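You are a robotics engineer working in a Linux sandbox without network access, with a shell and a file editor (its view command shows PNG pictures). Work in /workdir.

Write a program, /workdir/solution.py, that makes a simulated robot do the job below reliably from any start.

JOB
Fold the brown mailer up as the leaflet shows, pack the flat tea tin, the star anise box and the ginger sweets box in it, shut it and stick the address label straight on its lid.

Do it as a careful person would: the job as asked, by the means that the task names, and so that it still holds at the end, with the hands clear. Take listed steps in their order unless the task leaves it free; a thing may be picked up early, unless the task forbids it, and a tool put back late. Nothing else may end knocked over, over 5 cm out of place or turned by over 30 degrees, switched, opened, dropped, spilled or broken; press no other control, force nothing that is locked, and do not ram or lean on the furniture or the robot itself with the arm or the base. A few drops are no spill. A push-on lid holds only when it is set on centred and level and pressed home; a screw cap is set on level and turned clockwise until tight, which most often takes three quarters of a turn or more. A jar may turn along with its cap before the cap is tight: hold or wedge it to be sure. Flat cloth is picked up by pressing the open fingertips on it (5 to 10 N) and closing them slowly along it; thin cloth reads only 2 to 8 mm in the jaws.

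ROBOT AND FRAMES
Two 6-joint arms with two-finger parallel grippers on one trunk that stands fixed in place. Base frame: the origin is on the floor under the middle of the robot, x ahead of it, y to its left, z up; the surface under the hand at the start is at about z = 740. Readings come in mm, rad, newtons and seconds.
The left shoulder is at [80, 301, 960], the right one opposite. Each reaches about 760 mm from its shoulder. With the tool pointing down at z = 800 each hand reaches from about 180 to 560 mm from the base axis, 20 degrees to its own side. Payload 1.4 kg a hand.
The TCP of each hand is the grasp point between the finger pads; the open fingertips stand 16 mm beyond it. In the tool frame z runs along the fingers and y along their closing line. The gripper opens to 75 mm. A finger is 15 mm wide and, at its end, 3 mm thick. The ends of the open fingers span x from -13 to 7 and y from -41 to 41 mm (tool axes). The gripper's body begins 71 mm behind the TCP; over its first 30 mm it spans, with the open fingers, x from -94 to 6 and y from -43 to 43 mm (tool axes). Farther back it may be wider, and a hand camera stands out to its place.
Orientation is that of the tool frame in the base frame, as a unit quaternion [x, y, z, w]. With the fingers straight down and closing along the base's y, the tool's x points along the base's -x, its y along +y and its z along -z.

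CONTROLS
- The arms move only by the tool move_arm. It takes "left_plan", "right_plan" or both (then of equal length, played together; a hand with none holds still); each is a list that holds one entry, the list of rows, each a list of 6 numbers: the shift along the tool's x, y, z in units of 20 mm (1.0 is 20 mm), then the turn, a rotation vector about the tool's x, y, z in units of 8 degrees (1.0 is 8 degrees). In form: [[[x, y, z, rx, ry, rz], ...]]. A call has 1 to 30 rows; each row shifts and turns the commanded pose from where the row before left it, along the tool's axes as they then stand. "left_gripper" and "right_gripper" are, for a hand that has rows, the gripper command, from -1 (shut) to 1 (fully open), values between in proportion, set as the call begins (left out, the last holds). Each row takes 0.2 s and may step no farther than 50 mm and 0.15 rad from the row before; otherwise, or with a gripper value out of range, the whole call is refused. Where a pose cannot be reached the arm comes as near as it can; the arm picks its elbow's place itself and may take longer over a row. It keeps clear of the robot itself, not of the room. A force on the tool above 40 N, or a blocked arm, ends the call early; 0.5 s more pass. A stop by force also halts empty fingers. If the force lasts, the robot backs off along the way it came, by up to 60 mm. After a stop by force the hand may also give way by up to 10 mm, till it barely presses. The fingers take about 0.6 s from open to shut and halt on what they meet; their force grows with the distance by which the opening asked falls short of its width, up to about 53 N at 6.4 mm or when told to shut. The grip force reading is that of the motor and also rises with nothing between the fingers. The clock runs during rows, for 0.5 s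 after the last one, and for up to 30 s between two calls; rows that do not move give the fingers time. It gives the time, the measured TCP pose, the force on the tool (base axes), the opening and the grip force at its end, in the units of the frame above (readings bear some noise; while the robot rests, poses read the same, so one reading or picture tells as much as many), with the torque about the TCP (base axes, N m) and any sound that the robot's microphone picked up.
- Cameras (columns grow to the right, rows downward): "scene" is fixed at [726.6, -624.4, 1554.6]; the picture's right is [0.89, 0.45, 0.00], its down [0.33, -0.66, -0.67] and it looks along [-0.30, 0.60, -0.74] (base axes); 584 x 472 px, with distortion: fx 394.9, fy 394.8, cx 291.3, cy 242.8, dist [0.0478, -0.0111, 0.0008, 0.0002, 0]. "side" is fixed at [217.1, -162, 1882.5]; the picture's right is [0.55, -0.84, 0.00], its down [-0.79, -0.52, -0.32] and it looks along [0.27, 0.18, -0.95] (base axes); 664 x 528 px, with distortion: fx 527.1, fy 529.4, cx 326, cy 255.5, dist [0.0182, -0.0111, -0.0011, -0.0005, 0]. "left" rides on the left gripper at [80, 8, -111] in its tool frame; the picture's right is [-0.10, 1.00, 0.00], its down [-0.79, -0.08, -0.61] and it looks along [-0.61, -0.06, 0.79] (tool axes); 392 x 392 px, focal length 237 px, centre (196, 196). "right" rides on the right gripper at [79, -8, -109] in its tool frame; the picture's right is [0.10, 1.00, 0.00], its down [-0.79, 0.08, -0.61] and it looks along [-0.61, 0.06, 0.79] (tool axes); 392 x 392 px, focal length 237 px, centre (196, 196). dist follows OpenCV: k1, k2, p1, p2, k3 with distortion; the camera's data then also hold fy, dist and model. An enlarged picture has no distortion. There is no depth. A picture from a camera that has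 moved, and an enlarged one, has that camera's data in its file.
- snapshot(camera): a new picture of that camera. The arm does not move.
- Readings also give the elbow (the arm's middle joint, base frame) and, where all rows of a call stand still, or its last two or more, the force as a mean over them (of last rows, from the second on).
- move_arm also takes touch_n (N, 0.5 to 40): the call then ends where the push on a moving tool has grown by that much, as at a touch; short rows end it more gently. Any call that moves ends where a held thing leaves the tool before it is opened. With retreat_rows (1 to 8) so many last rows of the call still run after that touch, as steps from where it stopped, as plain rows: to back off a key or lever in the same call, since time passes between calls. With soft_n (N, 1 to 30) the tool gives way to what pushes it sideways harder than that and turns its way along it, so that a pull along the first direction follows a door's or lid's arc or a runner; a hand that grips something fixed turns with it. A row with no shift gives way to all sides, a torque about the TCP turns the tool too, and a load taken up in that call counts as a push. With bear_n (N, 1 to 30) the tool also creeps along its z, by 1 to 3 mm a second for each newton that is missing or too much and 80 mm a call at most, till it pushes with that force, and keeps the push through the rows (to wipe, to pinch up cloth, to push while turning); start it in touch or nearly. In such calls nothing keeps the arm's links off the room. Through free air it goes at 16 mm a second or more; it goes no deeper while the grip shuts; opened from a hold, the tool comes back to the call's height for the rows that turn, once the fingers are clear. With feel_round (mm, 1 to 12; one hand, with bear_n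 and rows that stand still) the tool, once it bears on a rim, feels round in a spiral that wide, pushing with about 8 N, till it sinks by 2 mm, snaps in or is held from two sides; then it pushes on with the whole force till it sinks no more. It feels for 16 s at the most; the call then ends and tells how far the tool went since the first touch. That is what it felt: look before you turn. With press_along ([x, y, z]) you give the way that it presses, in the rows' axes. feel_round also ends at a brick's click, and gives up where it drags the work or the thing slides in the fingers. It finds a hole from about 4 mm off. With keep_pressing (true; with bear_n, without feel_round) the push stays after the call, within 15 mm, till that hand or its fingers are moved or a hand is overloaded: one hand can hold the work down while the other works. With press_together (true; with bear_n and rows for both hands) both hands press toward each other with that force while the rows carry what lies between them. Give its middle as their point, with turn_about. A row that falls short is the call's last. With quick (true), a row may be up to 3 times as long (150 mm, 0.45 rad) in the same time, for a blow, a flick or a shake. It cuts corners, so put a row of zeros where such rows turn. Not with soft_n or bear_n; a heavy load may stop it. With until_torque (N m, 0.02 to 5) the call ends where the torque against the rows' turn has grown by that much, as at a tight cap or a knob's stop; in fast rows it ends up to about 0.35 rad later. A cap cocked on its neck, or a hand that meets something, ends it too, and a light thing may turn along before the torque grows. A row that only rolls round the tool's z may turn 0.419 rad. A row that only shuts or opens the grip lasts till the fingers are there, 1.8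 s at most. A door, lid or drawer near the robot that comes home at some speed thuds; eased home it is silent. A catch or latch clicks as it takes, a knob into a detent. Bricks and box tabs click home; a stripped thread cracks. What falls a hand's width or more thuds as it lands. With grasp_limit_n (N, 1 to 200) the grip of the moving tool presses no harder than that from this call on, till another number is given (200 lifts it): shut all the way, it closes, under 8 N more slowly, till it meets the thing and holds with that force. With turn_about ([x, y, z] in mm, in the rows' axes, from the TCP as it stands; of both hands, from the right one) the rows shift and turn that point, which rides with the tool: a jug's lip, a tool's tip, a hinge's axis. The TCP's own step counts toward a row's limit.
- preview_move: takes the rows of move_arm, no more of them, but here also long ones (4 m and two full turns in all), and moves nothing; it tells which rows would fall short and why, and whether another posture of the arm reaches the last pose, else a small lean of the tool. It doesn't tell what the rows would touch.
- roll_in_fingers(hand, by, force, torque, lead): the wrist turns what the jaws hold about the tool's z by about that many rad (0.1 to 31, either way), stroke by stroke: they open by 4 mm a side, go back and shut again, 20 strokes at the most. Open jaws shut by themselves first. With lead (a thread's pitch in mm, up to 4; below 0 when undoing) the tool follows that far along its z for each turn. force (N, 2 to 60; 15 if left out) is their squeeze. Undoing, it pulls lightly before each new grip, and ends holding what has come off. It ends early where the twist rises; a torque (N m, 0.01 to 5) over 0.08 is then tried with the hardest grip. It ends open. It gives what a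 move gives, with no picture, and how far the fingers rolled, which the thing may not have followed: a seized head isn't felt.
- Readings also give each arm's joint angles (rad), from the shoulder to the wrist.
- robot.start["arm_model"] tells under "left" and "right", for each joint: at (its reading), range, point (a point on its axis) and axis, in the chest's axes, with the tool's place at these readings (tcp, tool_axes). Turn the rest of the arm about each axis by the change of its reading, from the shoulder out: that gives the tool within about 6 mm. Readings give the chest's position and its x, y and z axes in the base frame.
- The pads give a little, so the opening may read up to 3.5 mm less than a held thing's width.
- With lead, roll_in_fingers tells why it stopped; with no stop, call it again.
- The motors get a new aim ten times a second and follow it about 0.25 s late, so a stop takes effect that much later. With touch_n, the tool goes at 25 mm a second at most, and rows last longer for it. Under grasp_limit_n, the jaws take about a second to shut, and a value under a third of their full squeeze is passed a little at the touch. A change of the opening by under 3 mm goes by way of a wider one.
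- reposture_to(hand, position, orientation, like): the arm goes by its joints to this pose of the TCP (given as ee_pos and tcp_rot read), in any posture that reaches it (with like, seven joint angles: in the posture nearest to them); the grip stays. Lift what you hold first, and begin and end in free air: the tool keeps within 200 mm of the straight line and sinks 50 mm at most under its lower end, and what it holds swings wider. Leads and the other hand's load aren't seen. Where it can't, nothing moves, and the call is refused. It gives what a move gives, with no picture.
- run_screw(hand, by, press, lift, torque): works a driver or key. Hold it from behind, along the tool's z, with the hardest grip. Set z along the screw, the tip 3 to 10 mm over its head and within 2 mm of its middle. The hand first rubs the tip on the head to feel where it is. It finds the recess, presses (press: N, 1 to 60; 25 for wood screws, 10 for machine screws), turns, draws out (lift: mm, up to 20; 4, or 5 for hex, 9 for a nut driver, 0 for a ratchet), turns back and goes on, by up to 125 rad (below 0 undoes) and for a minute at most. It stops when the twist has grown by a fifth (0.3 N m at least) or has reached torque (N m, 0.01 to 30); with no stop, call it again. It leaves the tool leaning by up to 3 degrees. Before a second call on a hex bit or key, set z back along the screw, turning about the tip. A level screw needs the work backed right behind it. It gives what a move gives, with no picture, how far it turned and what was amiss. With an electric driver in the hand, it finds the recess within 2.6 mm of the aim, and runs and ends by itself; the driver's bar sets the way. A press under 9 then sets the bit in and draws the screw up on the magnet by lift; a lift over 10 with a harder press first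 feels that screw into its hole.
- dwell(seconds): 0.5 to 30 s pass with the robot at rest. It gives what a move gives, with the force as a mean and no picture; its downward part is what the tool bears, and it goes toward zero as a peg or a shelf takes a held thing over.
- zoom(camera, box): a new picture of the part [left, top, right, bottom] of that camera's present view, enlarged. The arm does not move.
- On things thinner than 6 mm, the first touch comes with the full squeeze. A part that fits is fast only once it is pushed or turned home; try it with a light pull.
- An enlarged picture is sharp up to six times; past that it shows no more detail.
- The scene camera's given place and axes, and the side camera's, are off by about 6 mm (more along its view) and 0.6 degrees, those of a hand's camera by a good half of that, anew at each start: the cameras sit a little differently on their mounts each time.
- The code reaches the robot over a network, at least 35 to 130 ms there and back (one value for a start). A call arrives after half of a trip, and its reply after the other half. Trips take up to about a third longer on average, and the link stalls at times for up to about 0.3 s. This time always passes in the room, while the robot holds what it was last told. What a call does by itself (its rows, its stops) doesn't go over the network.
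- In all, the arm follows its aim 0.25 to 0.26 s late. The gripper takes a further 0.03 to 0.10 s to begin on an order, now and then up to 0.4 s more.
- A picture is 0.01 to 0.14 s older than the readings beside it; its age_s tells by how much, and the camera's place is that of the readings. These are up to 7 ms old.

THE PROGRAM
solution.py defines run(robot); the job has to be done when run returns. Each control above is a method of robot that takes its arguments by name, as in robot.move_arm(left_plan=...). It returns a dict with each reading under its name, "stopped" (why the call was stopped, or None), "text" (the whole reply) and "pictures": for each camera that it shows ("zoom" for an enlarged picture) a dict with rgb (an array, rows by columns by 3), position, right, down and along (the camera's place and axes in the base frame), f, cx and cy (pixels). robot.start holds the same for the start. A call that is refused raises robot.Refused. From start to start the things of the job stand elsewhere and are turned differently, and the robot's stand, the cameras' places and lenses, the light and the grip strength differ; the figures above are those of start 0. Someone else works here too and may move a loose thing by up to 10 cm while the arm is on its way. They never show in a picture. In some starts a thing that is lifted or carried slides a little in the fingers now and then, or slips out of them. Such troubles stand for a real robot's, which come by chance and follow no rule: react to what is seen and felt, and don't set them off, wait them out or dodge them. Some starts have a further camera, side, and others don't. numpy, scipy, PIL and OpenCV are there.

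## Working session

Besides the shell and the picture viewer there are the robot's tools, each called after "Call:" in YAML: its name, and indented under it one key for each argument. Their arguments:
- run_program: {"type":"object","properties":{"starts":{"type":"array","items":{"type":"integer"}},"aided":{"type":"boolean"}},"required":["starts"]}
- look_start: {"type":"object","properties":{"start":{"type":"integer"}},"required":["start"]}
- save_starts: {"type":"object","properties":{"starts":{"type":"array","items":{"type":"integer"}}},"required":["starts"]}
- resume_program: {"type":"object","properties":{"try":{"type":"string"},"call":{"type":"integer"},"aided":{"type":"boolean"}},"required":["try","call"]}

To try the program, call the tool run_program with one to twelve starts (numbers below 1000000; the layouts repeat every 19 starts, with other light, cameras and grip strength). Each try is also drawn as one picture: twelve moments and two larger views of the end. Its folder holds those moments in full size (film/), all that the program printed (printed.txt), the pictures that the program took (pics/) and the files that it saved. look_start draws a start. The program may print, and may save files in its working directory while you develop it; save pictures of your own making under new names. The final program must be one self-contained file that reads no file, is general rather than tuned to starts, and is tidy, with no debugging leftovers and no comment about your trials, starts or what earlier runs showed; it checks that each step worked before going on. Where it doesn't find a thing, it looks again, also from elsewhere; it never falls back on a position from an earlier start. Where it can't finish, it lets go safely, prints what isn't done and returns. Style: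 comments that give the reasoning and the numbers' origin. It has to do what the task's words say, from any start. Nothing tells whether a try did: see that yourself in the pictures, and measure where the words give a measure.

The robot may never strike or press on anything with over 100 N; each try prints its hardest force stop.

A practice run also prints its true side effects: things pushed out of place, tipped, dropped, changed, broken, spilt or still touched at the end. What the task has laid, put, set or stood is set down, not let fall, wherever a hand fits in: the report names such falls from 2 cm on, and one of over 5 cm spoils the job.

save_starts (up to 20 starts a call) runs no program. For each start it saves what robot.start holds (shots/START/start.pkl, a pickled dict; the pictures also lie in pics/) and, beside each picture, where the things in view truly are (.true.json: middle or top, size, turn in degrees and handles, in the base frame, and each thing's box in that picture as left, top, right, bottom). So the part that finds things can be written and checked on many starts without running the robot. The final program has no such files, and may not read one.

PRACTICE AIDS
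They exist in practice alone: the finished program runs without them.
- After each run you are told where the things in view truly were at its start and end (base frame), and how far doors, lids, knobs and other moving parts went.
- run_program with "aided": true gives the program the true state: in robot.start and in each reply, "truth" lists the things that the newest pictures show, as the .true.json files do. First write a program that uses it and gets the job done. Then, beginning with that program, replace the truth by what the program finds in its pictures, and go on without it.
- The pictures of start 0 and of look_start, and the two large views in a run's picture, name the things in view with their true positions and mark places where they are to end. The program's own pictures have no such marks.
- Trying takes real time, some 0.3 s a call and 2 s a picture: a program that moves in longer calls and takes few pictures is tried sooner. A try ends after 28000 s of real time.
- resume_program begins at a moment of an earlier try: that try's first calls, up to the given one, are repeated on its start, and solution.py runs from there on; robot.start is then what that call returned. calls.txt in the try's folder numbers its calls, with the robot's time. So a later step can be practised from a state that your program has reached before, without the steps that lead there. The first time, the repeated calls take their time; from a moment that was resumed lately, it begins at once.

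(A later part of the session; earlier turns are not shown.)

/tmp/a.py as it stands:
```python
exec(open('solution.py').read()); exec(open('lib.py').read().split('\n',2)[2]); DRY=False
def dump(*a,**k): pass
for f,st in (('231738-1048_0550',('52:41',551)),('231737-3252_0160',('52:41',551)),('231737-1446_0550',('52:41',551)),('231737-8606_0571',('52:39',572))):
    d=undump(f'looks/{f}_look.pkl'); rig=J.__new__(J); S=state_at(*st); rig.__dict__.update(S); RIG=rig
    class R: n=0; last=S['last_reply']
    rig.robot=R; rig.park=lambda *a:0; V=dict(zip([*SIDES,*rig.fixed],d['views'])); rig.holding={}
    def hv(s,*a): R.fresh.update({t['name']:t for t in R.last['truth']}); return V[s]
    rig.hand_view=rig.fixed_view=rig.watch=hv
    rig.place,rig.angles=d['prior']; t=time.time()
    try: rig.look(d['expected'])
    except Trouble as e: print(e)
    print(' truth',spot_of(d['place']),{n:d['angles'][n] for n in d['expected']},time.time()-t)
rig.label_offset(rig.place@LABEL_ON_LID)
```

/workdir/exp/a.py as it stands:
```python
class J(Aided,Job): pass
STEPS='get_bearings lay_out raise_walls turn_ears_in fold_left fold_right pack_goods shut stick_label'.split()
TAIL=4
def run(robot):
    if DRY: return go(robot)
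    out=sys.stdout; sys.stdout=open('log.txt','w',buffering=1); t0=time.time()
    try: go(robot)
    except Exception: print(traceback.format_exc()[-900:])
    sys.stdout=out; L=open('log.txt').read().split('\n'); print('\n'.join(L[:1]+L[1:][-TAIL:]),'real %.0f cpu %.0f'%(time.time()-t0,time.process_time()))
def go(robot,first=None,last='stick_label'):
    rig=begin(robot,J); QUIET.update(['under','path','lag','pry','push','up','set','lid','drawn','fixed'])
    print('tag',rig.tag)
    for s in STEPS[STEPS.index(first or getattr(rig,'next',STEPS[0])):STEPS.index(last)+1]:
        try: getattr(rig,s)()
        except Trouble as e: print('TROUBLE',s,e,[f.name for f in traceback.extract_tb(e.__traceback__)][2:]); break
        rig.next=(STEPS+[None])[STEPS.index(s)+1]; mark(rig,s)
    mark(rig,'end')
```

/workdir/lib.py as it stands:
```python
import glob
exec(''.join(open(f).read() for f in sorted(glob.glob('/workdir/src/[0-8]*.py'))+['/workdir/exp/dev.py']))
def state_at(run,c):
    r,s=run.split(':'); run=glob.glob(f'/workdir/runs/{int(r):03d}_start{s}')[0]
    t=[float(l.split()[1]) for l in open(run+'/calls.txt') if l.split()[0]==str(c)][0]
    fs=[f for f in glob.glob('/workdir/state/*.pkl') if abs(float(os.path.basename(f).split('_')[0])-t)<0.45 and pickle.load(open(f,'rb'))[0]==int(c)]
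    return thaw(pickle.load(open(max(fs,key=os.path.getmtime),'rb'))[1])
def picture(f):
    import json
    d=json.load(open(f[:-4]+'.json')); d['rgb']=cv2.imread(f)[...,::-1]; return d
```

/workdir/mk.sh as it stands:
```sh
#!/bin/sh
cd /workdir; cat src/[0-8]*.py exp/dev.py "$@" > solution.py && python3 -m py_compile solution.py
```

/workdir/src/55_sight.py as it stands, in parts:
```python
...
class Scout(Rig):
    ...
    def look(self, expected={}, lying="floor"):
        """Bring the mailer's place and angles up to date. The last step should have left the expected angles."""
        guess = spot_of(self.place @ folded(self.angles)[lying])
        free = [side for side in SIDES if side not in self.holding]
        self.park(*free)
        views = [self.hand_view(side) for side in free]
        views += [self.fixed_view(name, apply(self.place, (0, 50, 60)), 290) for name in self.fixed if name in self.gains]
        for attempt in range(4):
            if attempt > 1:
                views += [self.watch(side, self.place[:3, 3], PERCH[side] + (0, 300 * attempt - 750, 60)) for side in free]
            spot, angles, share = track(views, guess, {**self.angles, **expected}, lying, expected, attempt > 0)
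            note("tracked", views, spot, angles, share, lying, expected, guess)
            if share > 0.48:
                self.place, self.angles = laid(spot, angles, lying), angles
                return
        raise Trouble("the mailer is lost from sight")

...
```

```bash
cd /workdir && cat src/65_goods.py src/70_fold.py
```

```text
# ---------------------------------------------------------------- the goods

# The fingers' taper keeps them from the side walls, so the two boxes lie side by side and the tin goes across them.
PACKED = {"ginger sweets box": (29, 0, CARD), "star anise box": (-30, 0, CARD), "flat tea tin": (0, 0, CARD + 16)}


def good_grasp(tilt, cant):
    """Across the width, leaning by tilt toward the camera's side, the lowest fingertip corner 2.5 mm over the base."""
    height = 2.5 + 5 * abs(np.sin(np.radians(tilt))) + 33 * abs(np.sin(np.radians(cant)))
    return pose(height * Z) @ turn(Y, cant) @ hand((0, 0, 0), toward(90, tilt - 90), -Y)


GRASPS, GRASP_COSTS = map(np.array, zip(*[(turn(Z, end) @ good_grasp(tilt, cant), abs(cant) / 3)
                                          for tilt in (-30, -15, 0, 15, 27, 33, 45) for cant in (0, -5, 5) for end in (0, 180)]))


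def lengthwise(spot):
    """A good's pose at this spot with its length toward the left arm, which is the easiest to grasp."""
    return level_pose(*spot, heading(spot - ARM_BASE["left"]) + 90)


class Packer(Hands):
    """The goods lie on the left, so the left hand deals with them."""

    def grasp_costs(self, name, T, slack):
        obstacles = self.obstacles("left")
        obstacles.pop(name, None)
        arm = self.arms["left"]
        out_of_reach = arm.joints(pose(50 * Z) @ T @ GRASPS)[1] < 2
        return strain(arm, T @ GRASPS, GOODS[name][0] + slack, obstacles, ["table", "floor"]) + 99 * out_of_reach

    def spot_good(self, name, near, reach):
        """Look for a good with the left hand's camera from where that is. Tells whether it is there."""
        view = self.hand_view("left")
        T, shares = LOOKS[name].seek([view], near[:2, 3] - reach, near[:2, 3] + reach, z=near[2, 3])
        note("found", name, T, shares)
        if shares[0] > 0.35:
            self.things[name] = T @ turn(Z, 180 * (gap(T, near)[1] > 90))
        return shares[0] > 0.35

    def draw_near(self, name):
        """Slide a good within reach under the fingertips. Pressed at its near end, it trails lengthwise."""
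        side, T, base = "left", self.things[name], ARM_BASE["left"] + TABLE_Z * Z
        obstacles = [o for other, o in self.obstacles(side).items() if other not in (name, "table")]
        shifts = np.array([d * toward(a) for d in range(40, 241, 40) for a in range(0, 360, 12)])
        track = T[:3, 3] + np.linspace(0.2, 1, 9)[:, None, None] * shifts
        crowded = np.maximum(58 - np.min([o.distance(track) for o in obstacles], 0), 0)
        costs = ((np.linalg.norm(track[-1] - base, axis=1) - 450) / 60) ** 2 + np.linalg.norm(shifts, axis=1) / 200
        costs += np.mean(crowded ** 2, 0) / 20 + 9 * ~self.on_table(track[-1])
        shift = shifts[min(np.argsort(costs)[:25], key=lambda i: costs[i] + self.grasp_costs(name, lengthwise(track[-1, i]), 18).min())]
        inset = GOODS[name] / 2 - 11
        tip = apply(T, (*np.clip(T[:3, :3].T @ shift, -inset, inset)[:2], GOODS[name][2]))
        pressed = pose(tip - STANCES @ TIP, STANCES)
        ways = np.stack([pose(v) @ pressed for v in (25 * Z, 0 * Z, shift, shift + 25 * Z)], 1)
        way = self.best(side, ways, 0, "reach the " + name, [name, "table"], 2 * STANCES[:, 2] @ unit((0.36, 0, 1)))
        self.travel(side, way[0], opening=0)
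        self.go(side, way[1], pressing(side, way[1], -9 * Z), step=6)
        self.go(side, *(pressing(side, T, 5 * unit(shift) - 10 * Z) for T in way[1:3]), way[2], way[3], step=10, swing=3)
        self.things[name] = pose(shift) @ T
        self.aim_camera(side, self.things[name][:3, 3])
        self.spot_good(name, pose(shift / 2) @ T, 160)

    def take(self, name, goals):
        """Grasp a good such that it can be set down at one of these poses. Returns that pose and the grasp."""
        side, width = "left", GOODS[name][0]
        goals = np.array([goal @ turn(Z, end) for goal in goals for end in (0, 180)])
        at_goals = np.array([self.grasp_costs(name, goal, 6) for goal in goals]) + GRASP_COSTS
        self.checked(side, [at_goals.min()], f"set the {name} down")
        for _ in range(7):
            T = self.things[name]
            costs = at_goals + self.grasp_costs(name, T, 18)
            if costs.min() > at_goals.min() + 5:
                self.draw_near(name)
                continue
            i, j = np.unravel_index(costs.argmin(), costs.shape)
            self.travel(side, pose(50 * Z) @ T @ GRASPS[j], opening=75)
            if not self.spot_good(name, T, 110):
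                self.survey(side, [name])
            elif within(T, self.things[name], 8, 8):
                grasp = self.things[name] @ GRASPS[j]
                self.go(side, pose(25 * Z) @ grasp, grasp, opening=width + 18, step=10)
                self.set_opening(side, 0, grasp_limit_n=30)
                self.go(side, pose(25 * Z) @ grasp, step=10)
                note("gripped", side)
                if self.holds(name):
                    return goals[i], GRASPS[j]
                self.go(side, pose(50 * Z) @ grasp, opening=75, grasp_limit_n=200)
        raise Trouble(f"the {name} could not be picked up")

    def holds(self, name):
        return -5 < self.arms["left"].opening - GOODS[name][0] < 3

    def in_box(self, name):
        return bool(self.locked) and all(abs(spot_of(inverse(self.place) @ self.things[name])[:2]) < (65, 40))

    def transfer(self, name, goals, rise):
        """Take a good to whichever of these poses suits the arm best, coming down on it from rise mm above."""
        side = "left"
        for _ in range(6):
            goal, grasp = self.take(name, goals)
            there = goal @ grasp
            del self.things[name]
            self.carrying = True
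            self.go(side, pose(20 * Z) @ self.arms[side].goal)
            if self.holds(name):
                self.travel(side, pose(rise * Z) @ there, margin=30)
            if self.holds(name):
                self.go(side, pose(10 * Z) @ there, pose(4 * Z) @ there, pose(-Z) @ there, step=14)
                self.set_opening(side, GOODS[name][0] + 7, grasp_limit_n=200)
                note("set", side)
                self.go(side, pose(rise * Z) @ there)
            self.carrying = False
            if not self.spot_good(name, goal, 54):
                self.survey(side, [name])
            if within(self.things[name], goal, 11, 14) or self.in_box(name) and self.grasp_costs(name, self.things[name], 18).min() > 6:
                return
        raise Trouble(f"the {name} did not get to its place")

    def pack(self, name):
        self.transfer(name, [self.place @ pose(PACKED[name])], 100 - PACKED[name][2])
        self.look()

    def crowding(self, points):
        """By how many mm the feeder and the leaflet come too near to these points."""
        return sum(max(22 - obstacle(name, T).distance(points).min(), 0) for name, T in self.things.items() if name not in GOODS)

    def slide_plan(self, goal):
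        """The places through which the flat blank is slid to a goal, and the points that its edge passes."""
        middle = pose(65 * Y)
        start, end = self.place @ middle, goal @ middle
        fewest = 1 + int(max(np.divide(gap(start, end), (130, 40))))
        plans = []
        for n, x, y, delay in itertools.product(range(fewest, fewest + 3), (-30, 0, 30), (-40, 0, 40, 80), (1, 0.7, 1.4)):
            stops = [pose(blend(start, end, t)[:3, 3] + np.array([x, y, 0]) * (0 < t < 1), blend(start, end, t ** delay)[:3, :3])
                     @ inverse(middle) for t in np.linspace(0, 1, n + 1)]
            legs = list(zip(stops, stops[1:]))
            swept = np.concatenate([apply(blend(*leg, u), BLANK_EDGE[0][::5]) for leg in legs for u in (0.25, 0.5, 0.75, 1)])
            cost = n + np.hypot(x, y) / 100 + sum(max(*np.divide(gap(*leg), (150, 42)), 1) - 1 for leg in legs) * 8
            plans.append((cost + self.crowding(swept) / 4, stops[1:], swept))
        return min(plans, key=lambda plan: plan[0])[1:]

    def clear_table(self, swept, goal):
        """Set aside the goods that the blank would run into, or that would hinder the hand at the work place."""
        passing, lying = cKDTree(swept), cKDTree(apply(goal, BLANK_EDGE[0]))
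        base = ARM_BASE["left"] + TABLE_Z * Z

        def leeway(spots):
            return np.minimum(passing.query(spots)[0] - 62, lying.query(spots)[0] - 100)

        grid = np.array([(x, y, TABLE_Z) for x in range(280, 620, 20) for y in range(380, 700, 20)])
        free = (abs(np.linalg.norm(grid - base, axis=1) - 435) < 125) & (leeway(grid) > 8)
        grid = grid[free & np.all([self.on_table(grid + 45 * toward(a)) for a in range(0, 360, 45)], 0)]
        for name in sorted(GOODS, key=lambda name: np.linalg.norm(self.things[name][:3, 3] - base)):
            if leeway(self.things[name][:3, 3]) < 0 or self.grasp_costs(name, self.things[name], 18).min() > 3:
                apart = cKDTree([self.things[other][:3, 3] for other in GOODS if other != name]).query(grid)[0]
                spots = grid[np.argsort(grid[:, 1] + 0.3 * grid[:, 0] + 20 * np.maximum(108 - apart, 0))[:4]]
                self.transfer(name, [lengthwise(spot) for spot in spots], 50)

    def lay_out(self):
        """Bring the blank to the work place, far enough out for a hand to get between the slab and its front edge."""
        goal = min((pose((14, y, 0)) @ WORK_PLACE for y in range(-15, 50, 8)), key=lambda T: self.crowding(apply(T, BLANK_EDGE[0])))
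        for _ in range(8):
            stops, swept = self.slide_plan(goal)
            self.clear_table(swept, goal)
            if within(self.place, goal, 9, 4):
                return
            for stop in stops:
                self.drag(stop)
                if not within(self.place, stop, 30, 12):
                    break
        raise Trouble("the blank did not slide to the work place")


# ---------------------------------------------------------------- folding the tray

class Folder(Packer):
    def ensure(self, name, least, step, *arguments):
        """Repeat a step till this crease is seen to stand at the least angle that will do."""
        for _ in range(4):
            if self.angles[name] < least:
                step(*arguments)
        if self.angles[name] < least:
            raise Trouble(f"the {name} would not stay folded")

    def tipped(self, panel, angles):
        """The state in which a panel next to the floor stays flat on the table and all the rest rises."""
        angles = {**self.angles, **angles}
        return self.place @ inverse(folded(angles)[panel]), angles

    def lift_wing(self, side):
        s, wing = SIGN[side], side + " wing"
        for overtravel in (10, 12, 8, 14, 10, 12):
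            self.hold(OTHER[side], "lid", [(-s * x, 195) for x in (0, 25, 50)], force=16)
            way_in, before = self.pry_wing(side, s, overtravel), self.place
            self.look({wing: 12})
            if self.angles[wing] > 7.5:
                way_in = self.place @ inverse(before) @ way_in
                self.travel(side, way_in[0], opening=0)
                self.go(side, *way_in[1:], step=7)
                return
        raise Trouble("no edge of the blank came off the table")

    def start_front(self, side):
        s, wing = SIGN[side], side + " wing"
        self.lift_wing(side)
        sag = {wing: self.angles[wing] + 5, "lid": 3, "back": 6}
        states = [self.bent()] + [self.tipped("front", {**sag, "front": a}) for a in range(0, 56, 5)]
        states[1:1] = [self.bent(**{name: (a + self.angles.get(name, 0)) / 2 for name, a in sag.items()})]
        self.hold(OTHER[side], "front", [(s * 30, -80)], states)
        self.sweep(side, [(s * x, 197) for x in (134, 128, 122, 116)], states, (1.5, 1.8), back_to=4, start=self.arms[side].goal)
        self.look({"front": 15}, lying="front")

    def start_back(self, side):
        """Held down by its bent front, the blank stands up like a seesaw, and a finger gets under its far end."""
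        s = SIGN[side]
        if self.angles["front"] >= 10:
            self.place, self.angles = self.tipped("front", {})
            self.hold(OTHER[side], "front", [(s * 30, -80)])
            self.look({"front": 15}, lying="front")
        self.ensure("front", 10, self.start_front, side)
        flat = self.place @ folded(self.angles)["front"]
        self.approach(side, self.stroke(side, 3 * [(s * 62, 256)], [(flat, {**self.angles, "back": a}) for a in (12, 20, 30)])[0])
        self.let_go(OTHER[side])
        self.place = flat
        self.angles.update(front=self.angles["front"] + 6, back=0.0, lid=0.0)
        self.push_back(side, 105, start=self.arms[side].goal)

    def push_back(self, side, end, start=None):
        s, rest = SIGN[side], self.angles["back"]
        states = [self.bent(back=max(rest, 12))] + [self.bent(back=a, lid=8) for a in np.linspace(rest + 12, end, 10)]
        panel, spot = ("floor", (-s * 40, -10)) if end < 120 else (OTHER[side] + " wall", (-s * 135, -25))
        if end > 100:
            self.hold(OTHER[side], panel, [spot], states, force=18, lean=45)
        spots = [(s * 62, np.interp(angles["back"], (106, 135), (256, 140))) for _, angles in states]
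        self.crease(side, "back", spots, states, (1.5, 2.4 if end < 120 else 8), start=start)

    def push_front(self, side, end):
        s = SIGN[side]
        states = [self.bent(front=a) for a in np.linspace(self.angles["front"], end, 8)]
        if end < 120:
            self.hold(OTHER[side], "floor", [(-s * 25, -10)], states, force=20, lean=45)
            self.crease(side, "front", [(s * 68, y) for y in (-123, -120, -118)], states, (6, 8))
        else:
            self.hold(OTHER[side], OTHER[side] + " wall", [(-s * 102, 25)], states, force=20, lean=45)
            self.crease(side, "front", [(-s * 5, -112)], states, (2, 12))

    def crease(self, side, name, spots, states, push, start=None):
        end = states[-1][1][name]
        self.farthest[name] = max(self.farthest.get(name, 0), end if end > 120 else end - 14)
        rest = min(springs_back_to(self.farthest[name]), end)
        back_to = sum(angles[name] < rest - 6 for _, angles in states[1:])
        self.sweep(side, spots, states, push, back_to, wait=CREEP * (end > 120), start=start)
        self.look({name: rest})

    def push_ear(self, side, wall, end):
        s, t, ear = SIGN[side], 1 if wall == "back" else -1, f"{side} {wall} ear"
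        # The path rises as if the wall leant outward: an ear that is pressed down jams on the floor.
        leans = self.angles[wall], min(self.angles[wall], 71 if wall == "back" else 85)
        # An ear that a hand has brushed may stand farther out than is seen.
        first = self.angles[ear] - 8
        states = [self.bent(**{ear: a, wall: np.interp(a, (0, 35), leans)}) for a in (first, *np.linspace(first + 12, end, 11))]
        self.crease(side, ear, [(s * 134, t * 83)], states, (2.5, 3.3))

    def grip_front(self, side, places=()):
        """Pinch the front wall upright, with room to carry the box through these places."""
        choices = [(x, a, s) for x in (30, 45) for a in range(-40, 51, 5) for s in (1, -1)]
        grasps = [pose((SIGN[side] * x, -59.1, 36)) @ turn(Y, SIGN[side] * a) @ hand((0, 0, 0), -Z, s * X) for x, a, s in choices]
        self.park(OTHER[side])
        for _ in range(3):
            self.let_go(side)
            states = [(place, {**self.angles, "front": 90}) for place in (self.place, *places)]
            T = self.best(side, [[place @ G for place, _ in states] for G in grasps], 4, "hold the front wall", ["front"],
                          [((a - 45) / 14) ** 2 for _, a, _ in choices], states)[0]
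            outward = pose(-35 * np.cos(np.radians(self.angles["front"])) * self.place[:3, 1])
            self.travel(side, pose(55 * Z) @ outward @ T, opening=44)
            self.holding[side] = 22, [50 * Z - 20 * T[:3, 2]]
            if self.go(side, outward @ T, T, step=12) and self.pinch(side):
                return self.look({"front": 90})
            self.let_go(side)
            self.look({"front": 85})
        raise Trouble("the front wall could not be pinched")

    def pinch(self, side):
        """Shut the fingers, and tell whether one thickness of card is between them; it reads about 2 mm."""
        self.set_opening(side, 0, grasp_limit_n=200)
        note("pinch", side)
        return 0.8 < self.arms[side].opening < 6

    def fold_ears(self, side):
        """Turn one side's ears in. Then tilt the box onto that side, which bends its wall up off the table."""
        s = SIGN[side]
        tilts = [WORK_PLACE @ pose(-1.2 * s * a * X) @ turn(Y, s * a, (s * 93.3, 0, 0)) for a in (0, 20, 40, 20, 0)]
        self.grip_front(OTHER[side], tilts)
        for wall in ("back", "front"):
            self.ensure(f"{side} {wall} ear", 68, self.push_ear, side, wall, 138)
        self.ensure(side + " wall", 8, self.carry, OTHER[side], tilts, {side + " wall": 13})

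    def raise_side(self, side):
        s, wall, rim, liner = SIGN[side], side + " wall", side + " rim", side + " liner"
        states = [self.bent(**{wall: a}) for a in np.linspace(self.angles[wall], 92, 7)]
        self.crease(side, wall, [(s * 222, -10)], states, (1.5, 2.2))

    def roll(self, side, opening, leans):
        """Stand a side wall up and turn its liner inward with one of the open fingers. Returns the poses of the stages.

        leans gives, for each turn of the liner against the wall, how far the hand leans outward.
        """
        s, wall, rim, liner = SIGN[side], side + " wall", side + " rim", side + " liner"
        rest, curl = self.angles[wall], self.angles.get(rim, 0) + self.angles.get(liner, 0)
        lean = np.interp(curl, list(leans), list(leans.values()))
        stages = [(w, curl, max(lean + (90 - w) / 4, 90 - w - curl)) for w in (rest - 5, (rest + 90) / 2, 90)]
        stages += [(90, a, out) for a, out in leans.items() if a > curl + 5]
        states = [self.bent(**{wall: w, rim: 0.6 * a, liner: 0.4 * a}) for w, a, _ in stages]
        frames = [folded(angles)[liner] for _, angles in states]
        # While the wall is low, the liner's edge rests on the finger's tapering back and the tip stands off.
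        tips = [pose(apply(F, (s * 211, 0, -0.45 * max(105 - w - a - out, 0)))) @ turn(Y, s * out)
                for F, (w, a, out) in zip(frames, stages)]
        choices = [(y, lean, flip) for y in (-16, -6, 4) for lean in (18, 25, 32, 39) for flip in (1, -1)]
        ways = [[self.place @ T @ pose((s * opening / 2, y, 0)) @ turn(X, lean) @ hand((0, 0, 0), -Z, flip * Y) for T in tips]
                for y, lean, flip in choices]
        way = self.best(side, ways, opening, "roll the liner over", (wall, rim, liner), [abs(c[0]) / 30 for c in choices], states)
        self.travel(side, way[0] @ pose(-20 * Z), opening=opening)
        self.go(side, *way[:3], step=8, swing=4)
        for T, F in zip(way[3:], frames[3:]):
            self.go(side, pressing(side, T, 6 * (self.place @ F)[:3, 2]), step=8, swing=4)
            note("roll", side)
        return way

    def roll_liner(self, side):
        s = SIGN[side]
        upright = self.roll(side, 60, {20: 42, 50: 33, 70: 28, 90: 22, 108: 12, 122: 0})[-1][:3, :3]

        def astride(opening, z):
            return pose(apply(self.place, (s * (95 - opening / 2), -6, z)) - upright @ TIP, upright)

        self.heard = ""
        for opening, z in ((43, 50), (34, 42), (25, 34), (19, 27), (14, 21), (0, 16)):
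            self.go(side, pressing(side, astride(max(opening, 9), z), -5 * Z), opening=opening, step=4, grasp_limit_n=15)
            note("roll", side)
        # The liner's edge now stands on the floor. Each squeeze lifts it and brings it nearer, till a wipe sets the tabs in.
        for squeeze in (12, 17, 21, 25, 28, 30):
            if self.heard.count("click") < 2:
                self.go(side, astride(16, 18), opening=16)
                self.go(side, astride(12, 30))
                self.go(side, astride(9, 30), opening=0, grasp_limit_n=squeeze)
                note("squeezed", side)
                self.go(side, pressing(side, astride(9, 20), -min(squeeze, 22) * Z), step=3)
                note("wiped", side)
        locked = self.heard.count("click") >= 2
        self.go(side, astride(9, 20), opening=24 if locked else 60, grasp_limit_n=200)
        self.holding[side] = 22 * locked, [65 * Z]
        if locked:
            self.angles.update({f"{side} {name}": 90.0 for name in ("wall", "front ear", "back ear")}, front=90.0, back=90.0)
            self.angles.update({side + " rim": 81.0, side + " liner": 99.0})
            self.locked.add(side)
        else:
            self.let_go(side)
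            self.look({side + " wall": 70, side + " rim": 65, side + " liner": 45})

    def carry(self, side, places, expected={}):
        """Lift the box by the wall that this hand pinches, and take it through these places."""
        way = [pose(6 * Z) @ self.place, pose(6 * Z) @ places[0], *places]
        self.go(side, *(way @ inverse(self.place) @ self.arms[side].goal), step=12, swing=5)
        self.place = places[-1]
        self.look(expected)
```

```bash
cd /workdir && cat src/75_lid.py src/78_label.py src/80_job.py
```

```text
# ---------------------------------------------------------------- shutting the lid

class Closer(Folder):
    def push_wing(self, side, end):
        wing = side + " wing"
        states = [self.bent()] + [self.bent(**{wing: a, "lid": self.angles["lid"] + 7 * np.cos(np.radians(a))})
                                  for a in np.linspace(self.angles.get(wing, 0) + 10, end, 11)]
        self.crease(side, wing, [(SIGN[side] * 132, 188)], states, (3.5, 4.5))

    def bend_flap(self, side):
        """Pinch the flap and turn it forward. The wrist doesn't go far enough for that, so the lid is leant back too."""
        s, lid, rest = SIGN[side], self.angles["lid"], self.angles["flap"]
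        # Each stage: the angles of lid and flap, and how far the hand is drawn back.
        stages = [(lid, rest, 42), *np.linspace((lid, rest, 0), (-27, 101, 0), 8), (-17, 80, 0), (-6, 58, 0), (-6, 58, 42)]
        states = [self.bent(lid=a, flap=b) for a, b, _ in stages]
        ways = [[self.place @ folded(angles)["flap"] @ hand((s * x, 282, CARD / 2), toward(-90 - s * lean), flip * X) @ pose(-back * Z)
                 for (_, angles), (*_, back) in zip(states, stages)] for x in (35, 50) for lean in range(25, 62, 6) for flip in (1, -1)]
        way = self.best(side, ways, 10, "bend the flap", ["flap"], states=states)
        self.travel(side, way[0], opening=40)
        if self.go(side, way[1], step=12) and self.pinch(side):
            self.go(side, *(pressing(side, T, 4 * self.place[:3, 1]) for T in way[2:9]), step=8, swing=5)
            note("swept", side)
            self.call("dwell", seconds=CREEP)
            self.go(side, *way[9:11], step=10)
        self.set_opening(side, 30)
        self.go(side, self.arms[side].goal @ pose(-42 * Z))
        self.look({"lid": -5, "flap": 58})

    def tuck(self, side):
        """Catch the flap and the lid as a wedge between the fingertips, lower it into the box and press the lid shut."""
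        s, lid, rest = SIGN[side], self.angles["lid"], self.angles["flap"]

        def on_flap(a):
            return np.array([0, 242.8, CARD / 2]) + spin(0, np.radians(a)) @ (0, np.interp(a, (90, 126), (51, 47)), -CARD / 2)

        # Each stage: the angles of lid and flap, the opening, the hand's tilt off the lid and its outer fingertip.
        catch = [(lid, max(a, rest), 62, 0, on_flap(a) - 62 * Z) for a in (rest - 14, 60, 85, 107, 124)]
        catch += [(max(lid, tilt / 2), 126, opening, tilt, on_flap(126) - spin(0, np.radians(-tilt)) @ Z * opening) for opening, tilt in ((50, 10), (42, 20))]
        lower = [(a, *catch[-1][1:]) for a in (20, 36, 52, 68)]
        on_lid = catch[-1][4] * (1, 1, 0)
        release = [(a, 110, opening, dip + a - 90, on_lid) for a, opening, dip in ((70, 45, 58), (72, 51, 68), (74, 58, 76), (77, 68, 80))]
        stages = catch + lower + release + [(a, 180 - a, 68, a - 10, on_lid) for a in (84, 90)]
        states = [(*self.bent(lid=a, flap=b), k >= len(catch)) for k, (a, b, *_) in enumerate(stages)]
        choices = [(lean, flip) for lean in (10, 20, 30, 40) for flip in (1, -1)]
        ways = [[self.place @ folded(angles)["lid"] @ pose(tip) @ turn(X, -tilt) @ hand((0, 0, opening / 2), toward(-90 - s * lean), flip * X)
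                 for (_, angles, _), (_, _, opening, tilt, tip) in zip(states, stages)] for lean, flip in choices]
        way = self.best(side, ways, [stage[2] for stage in stages], "tuck the flap in", ("flap", "lid"), [c[0] / 40 for c in choices], states)
        self.travel(side, way[0], opening=62)
        planned_at = self.place
        for k, (T, stage, (_, angles, _)) in list(enumerate(zip(way, stages, states)))[1:]:
            if k == len(catch) and not self.wedged(side):
                return
            T, frame = self.place @ inverse(planned_at) @ T, self.place @ folded(angles)["lid"]
            push = -4 * Z if k < len(catch) else 4 * frame[:3, 2] - np.interp(stage[0], (20, 60), (5, 0)) * frame[:3, 1]
            aim = pressing(side, T, push)
            # The call ends early where the flap slips off the finger, as it is meant to.
            if not self.go(side, aim, opening=stage[2], step=8, swing=5):
                self.go(side, aim, opening=stage[2])
            note("swept" if k in (2, 4, 6, 8, 10, 12, 14) else "lid", side)
        self.go(side, *(pressing(side, T, -force * Z) for force in (8, 14)), step=4)
        self.call("dwell", seconds=CREEP)
        self.go(side, T, pose(70 * Z) @ T)
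        self.angles.update(lid=90.0, flap=90.0)
        self.look({"lid": 90, "flap": 90})

    def wedged(self, side):
        """Take the other hand out of the lid's way, and tell by its camera whether this one has caught the flap."""
        self.holding[side] = 75, [-50 * self.arms[side].pose[:3, 2]]
        self.angles.update(lid=15.0, flap=120.0)
        self.let_go(OTHER[side])
        self.look({"lid": 15, "flap": 120})
        if self.angles["flap"] > 100:
            return self.holding.pop(side)
        self.let_go(side)
        self.look({"lid": 10, "flap": 60})


# ---------------------------------------------------------------- the label

# Where the leaflet's view from above has it.
LABEL_ON_LID = pose((20, 0, 70.5))
HOVER = pose(25 * Z)
# The jaws pinch the end that juts out of the feeder. That end stays straight, and the paper bends 18 mm farther on.
LABEL_PINCH, LABEL_BEND = -33.0, -15.0


def label_pinch(tilt, skew, flip):
    """The hand's pose in the frame of a label that lies flat but for its pinched end."""
    return turn(X, -tilt, LABEL_BEND * Y) @ hand(LABEL_PINCH * Y, toward(90 + skew), flip * X)


def label_raised(slope):
    """The shift of the pinched end when the label stands on its far edge at this slope."""
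    return pose((LABEL_SIZE[1] / 2 - LABEL_BEND) * (Y + toward(-90, slope)))


def label_slope(pinch):
    """The label hangs 7 degrees steeper than the jaws."""
    return np.degrees(np.arccos(abs(pinch[2, 1]))) + 7


class Labeller(Closer):
    def spot_feeder(self):
        """Look at the feeder from close by, and tell whether the label is on it."""
        side, near = "right", self.things["feeder"] @ LABEL_ON_FEEDER
        view = self.watch(side, near[:3, 3], near[:3, 3] + 215 * Z + 95 * unit((ARM_BASE[side] - near[:3, 3]) * (1, 1, 0)))
        *spot, yaw = spot_of(near)
        T, shares = LOOKS["feeder"].seek([view], np.add(spot, -110), np.add(spot, 110), (yaw - 60, yaw + 60))
        note("found", "feeder", T, shares)
        if shares[0] > 0.5:
            self.things["feeder"] = T
        return shares[0] > 0.5

    def label_offset(self, expected):
        """How the label lies off its expected pose, within its plane, as the left hand sees it; None if it doesn't."""
        view = self.watch("left", expected[:3, 3], expected[:3, 3] + (-10, 60, 230))
        note("views", "label", [view])
        view.camera = pose(TABLE_Z * Z) @ inverse(expected) @ view.camera
        T, shares = LOOKS["label"].seek([view], (-32, -32), (32, 32), (-45, 46))
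        note("label at", spot_of(T), shares * 100)
        return pose(-TABLE_Z * Z) @ T if shares[0] > 0.4 else None

    def peel_label(self):
        """Peel the label off the feeder. Returns the hand's pose in its frame for laying it."""
        side, label, goal = "right", self.things["feeder"] @ LABEL_ON_FEEDER, self.place @ LABEL_ON_LID
        # The lower finger goes under the jutting end and raises it to the hand's tilt; only then do the jaws shut.
        openings = (32, 32, 24, 8, 0, 0, 0, 0)

        def way(take, lay, *grasp):
            T, upper, pinch = label_pinch(take, *grasp), toward(90, 90 - take), label_pinch(lay, *grasp)
            tip = apply(T, TIP)
            lower = [(0, -57, -7), (0, -33, -7), tip - 5 * Z, tip, tip + Z]
            poses = [label @ pose(at + opening / 2 * upper - tip) @ T for at, opening in zip(lower, openings)]
            return poses + [label @ pose((0, 22, 75)) @ T, goal @ HOVER @ label_raised(label_slope(pinch)) @ pinch, goal @ pinch]

        choices = list(itertools.product((40, 48, 56, 64), (22, 31, 40, 48), range(-24, 65, 8), (1, -1)))
        poses = self.best(side, [way(*choice) for choice in choices], openings, "take the label", ["lid", "feeder"],
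                          [(skew / 60) ** 2 + abs(take - lay) / 80 + (lay > 40) for take, lay, skew, _ in choices])
        self.travel(side, poses[0], opening=openings[0], margin=25)
        for T, opening in zip(poses[1:5], openings[1:]):
            self.go(side, T, opening=opening, step=7, grasp_limit_n=200)
        self.go(side, *(pose(z * Z + z * z / 250 * label[:3, 1]) @ poses[4] for z in (10, 25, 45)), poses[5], step=6)
        note("label", side)
        return inverse(goal) @ poses[-1]

    def stick_label(self):
        for attempt in range(4):
            if self.spot_feeder():
                pinch = self.peel_label()
            elif attempt == 0:
                self.survey("right", ["feeder"])
                self.spot_feeder()
                pinch = self.peel_label()
            goal, slope = self.place @ LABEL_ON_LID, label_slope(pinch)
            self.travel("right", goal @ HOVER @ label_raised(slope) @ pinch, margin=40)
            offset = self.label_offset(goal @ HOVER @ turn(X, -slope, LABEL_SIZE[1] / 2 * Y))
            if offset is not None:
                break
        else:
            raise Trouble("the label is not in the fingers")
        self.lay_label(goal, inverse(offset), pinch)
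        self.look()
        offset = self.label_offset(self.place @ LABEL_ON_LID)
        self.park("left")
        if offset is None or not within(offset, np.eye(4), 15, 8):
            raise Trouble("the label does not lie straight on the lid")

    def lay_label(self, goal, correction, pinch):
        """Set the label's far edge on the lid, lower the rest, and let go while the other hand pins it."""
        side, aim = "right", goal @ correction
        self.go(side, aim @ HOVER @ label_raised(label_slope(pinch)) @ pinch)
        self.go(side, *(aim @ label_raised(a) @ pinch for a in np.linspace(label_slope(pinch), 1, 6)), step=6)
        note("label", side)
        self.dab(OTHER[side], goal, [(0, 32), (0, 12), (0, -6)])
        self.go(side, aim @ pose(-4 * Y) @ pinch, opening=9)
        self.go(side, aim @ pose((0, -20, -4)) @ pinch, aim @ pose((0, -45, 5)) @ pinch, step=6)
        self.park(side)
        self.dab(OTHER[side], goal, [(x, y) for y in (-22, -38, 0, 20, 38) for x in (0, -21, 21)])
        self.let_go(OTHER[side])

    def dab(self, side, frame, spots):
        """Press on these spots one after another, and stay on the last. Wiping would drag the box along."""
        if side in self.holding:
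            T = self.arms[side].pose
            self.go(side, T, pose(8 * Z) @ T)
        else:
            pressed = pose(apply(frame, (*spots[0], 0)) - STANCES @ TIP, STANCES)
            last = frame[:3, :2] @ np.subtract(spots[-1], spots[0])
            above, T, _ = self.best(side, np.stack([pose(v) @ pressed for v in (25 * Z, 0 * Z, last)], 1), 0,
                                    "press the label", ["lid"], 3 * STANCES[:, 2, 2])
            self.travel(side, above, opening=0)
        path = []
        for spot in spots:
            T = pose(apply(frame, (*spot, 0)) - T[:3, :3] @ TIP, T[:3, :3])
            path += [pose(7 * Z) @ T, T, *3 * [pressing(side, T, -7 * Z)], T, pose(7 * Z) @ T]
        self.go(side, *path[:-2], step=22)
        self.holding[side] = 0, [0 * Z, 30 * Z]


# ---------------------------------------------------------------- the job

class Job(Labeller):
    def get_bearings(self):
        """Find everything and calibrate both arms on the blank; if that is moved meanwhile, begin again."""
        for attempt in range(3):
            self.place = None
            for arm in self.arms.values():
                arm.forget()
            try:
                self.park("right", "left")
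                self.find_blank()
                place = self.place
                for side in SIDES:
                    # While the table is unknown the hand stays high and near the body.
                    self.calibrate(side, PERCH[side] + (30, -150, -110), PERCH[side] + (210, 150, -10), 3)
                    self.survey(side, list(GOODS) if side == "left" else ["feeder", "leaflet"])
                    self.park(side)
                for side in SIDES:
                    middle = (place[:3, 3] + WORK_PLACE[:3, 3]) / 2
                    self.calibrate(side, middle + (-220, -220, 45), middle + (220, 220, 160), 10)
                    self.park(side)
                self.look()
                if within(self.place, place, 2.5, 1):
                    return
                raise Trouble("the blank does not lie still")
            except Trouble as trouble:
                note("again", trouble)
                if attempt == 2:
                    raise

    def raise_walls(self):
        self.ensure("back", 30, self.start_back, "left")
        self.ensure("front", 38, self.push_front, "left", 105)
        self.ensure("front", 77, self.push_front, "left", 149)
        self.ensure("back", 78, self.push_back, "left", 149)

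    def turn_ears_in(self):
        self.fold_ears("right")
        self.fold_ears("left")

    def lock_side(self, side):
        self.ensure(side + " wall", 28, self.raise_side, side)
        for _ in range(3):
            # Unless the back stands upright, its ear's corner stands in the way of the rim.
            self.ensure("back", 84, self.push_back, side, 94)
            self.roll_liner(side)
            if side in self.locked:
                return
        raise Trouble(f"the {side} liner's tabs did not click into their slots")

    def fold_left(self):
        self.lock_side("left")

    def fold_right(self):
        self.set_opening("left", 0)
        self.park("right")
        # The right hand has to get in low between the feeder and the box.
        feeder, lane = obstacle("feeder", self.things["feeder"]), [(x, -20, 10) for x in (240, 280, 320)]
        places = [pose((x, y, 0)) @ WORK_PLACE @ turn(Z, a) for x in (-20, 0, 20) for y in (0, 20, 40, 60) for a in (0, -8, -16)]
        place = min(places, key=lambda T: sum(gap(T, WORK_PLACE)) + 3 * max(50 - feeder.distance(apply(T, lane)).min(), 0))
        self.carry("left", [place], {"right wall": 10})
        self.lock_side("right")
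        self.park("right")
        self.carry("left", [WORK_PLACE])
        self.let_go("left")
        self.look()

    def pack_goods(self):
        for name in PACKED:
            self.pack(name)

    def shut(self):
        for side in ("right", "left"):
            self.grip_front(OTHER[side])
            self.ensure(side + " wing", 72, self.push_wing, side, 140)
        self.ensure("lid", 84, self.close_lid, "left")

    def close_lid(self, side):
        if OTHER[side] not in self.holding:
            self.grip_front(OTHER[side])
        self.ensure("flap", 46, self.bend_flap, side)
        self.tuck(side)

    def give_up(self):
        """Set down what is carried, let go of the mailer and get the hands clear."""
        for side, arm in self.arms.items():
            try:
                if side == "left" and self.carrying:
                    self.go(side, pose((TABLE_Z - apply(arm.pose, TIP)[2]) * Z) @ arm.pose, step=8, touch_n=8)
                    self.go(side, pose(4 * Z) @ arm.goal, opening=arm.opening + 10)
                self.park(side)
            except (Trouble, self.robot.Refused) as trouble:
                print(f"The {side} hand stays where it is: {trouble}.")


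def run(robot):
    job = Job(robot)
    steps = {"finding the things": [job.get_bearings],
             "folding the mailer up": [job.lay_out, job.raise_walls, job.turn_ears_in, job.fold_left, job.fold_right],
             "packing it": [job.pack_goods], "shutting it": [job.shut], "sticking the label on": [job.stick_label]}
    try:
        for name in list(steps):
            for step in steps[name]:
                step()
            del steps[name]
    except (Trouble, robot.Refused) as trouble:
        job.give_up()
        print(f"Stopped, as {trouble}. Not done: {', '.join(steps)}.")
```

```bash
cd /workdir && sed -i 's/if share > 0.48:/if share > 0.42:/' src/55_sight.py && ./mk.sh exp/a.py && rm -rf state_old looks_old && df -h . | tail -1 && du -sh state looks runs && cp -r src /tmp/src_053
```

```text
/dev/vda        252G  3.3G   78G   4% /
189M	state
371M	looks
1.1G	runs
```

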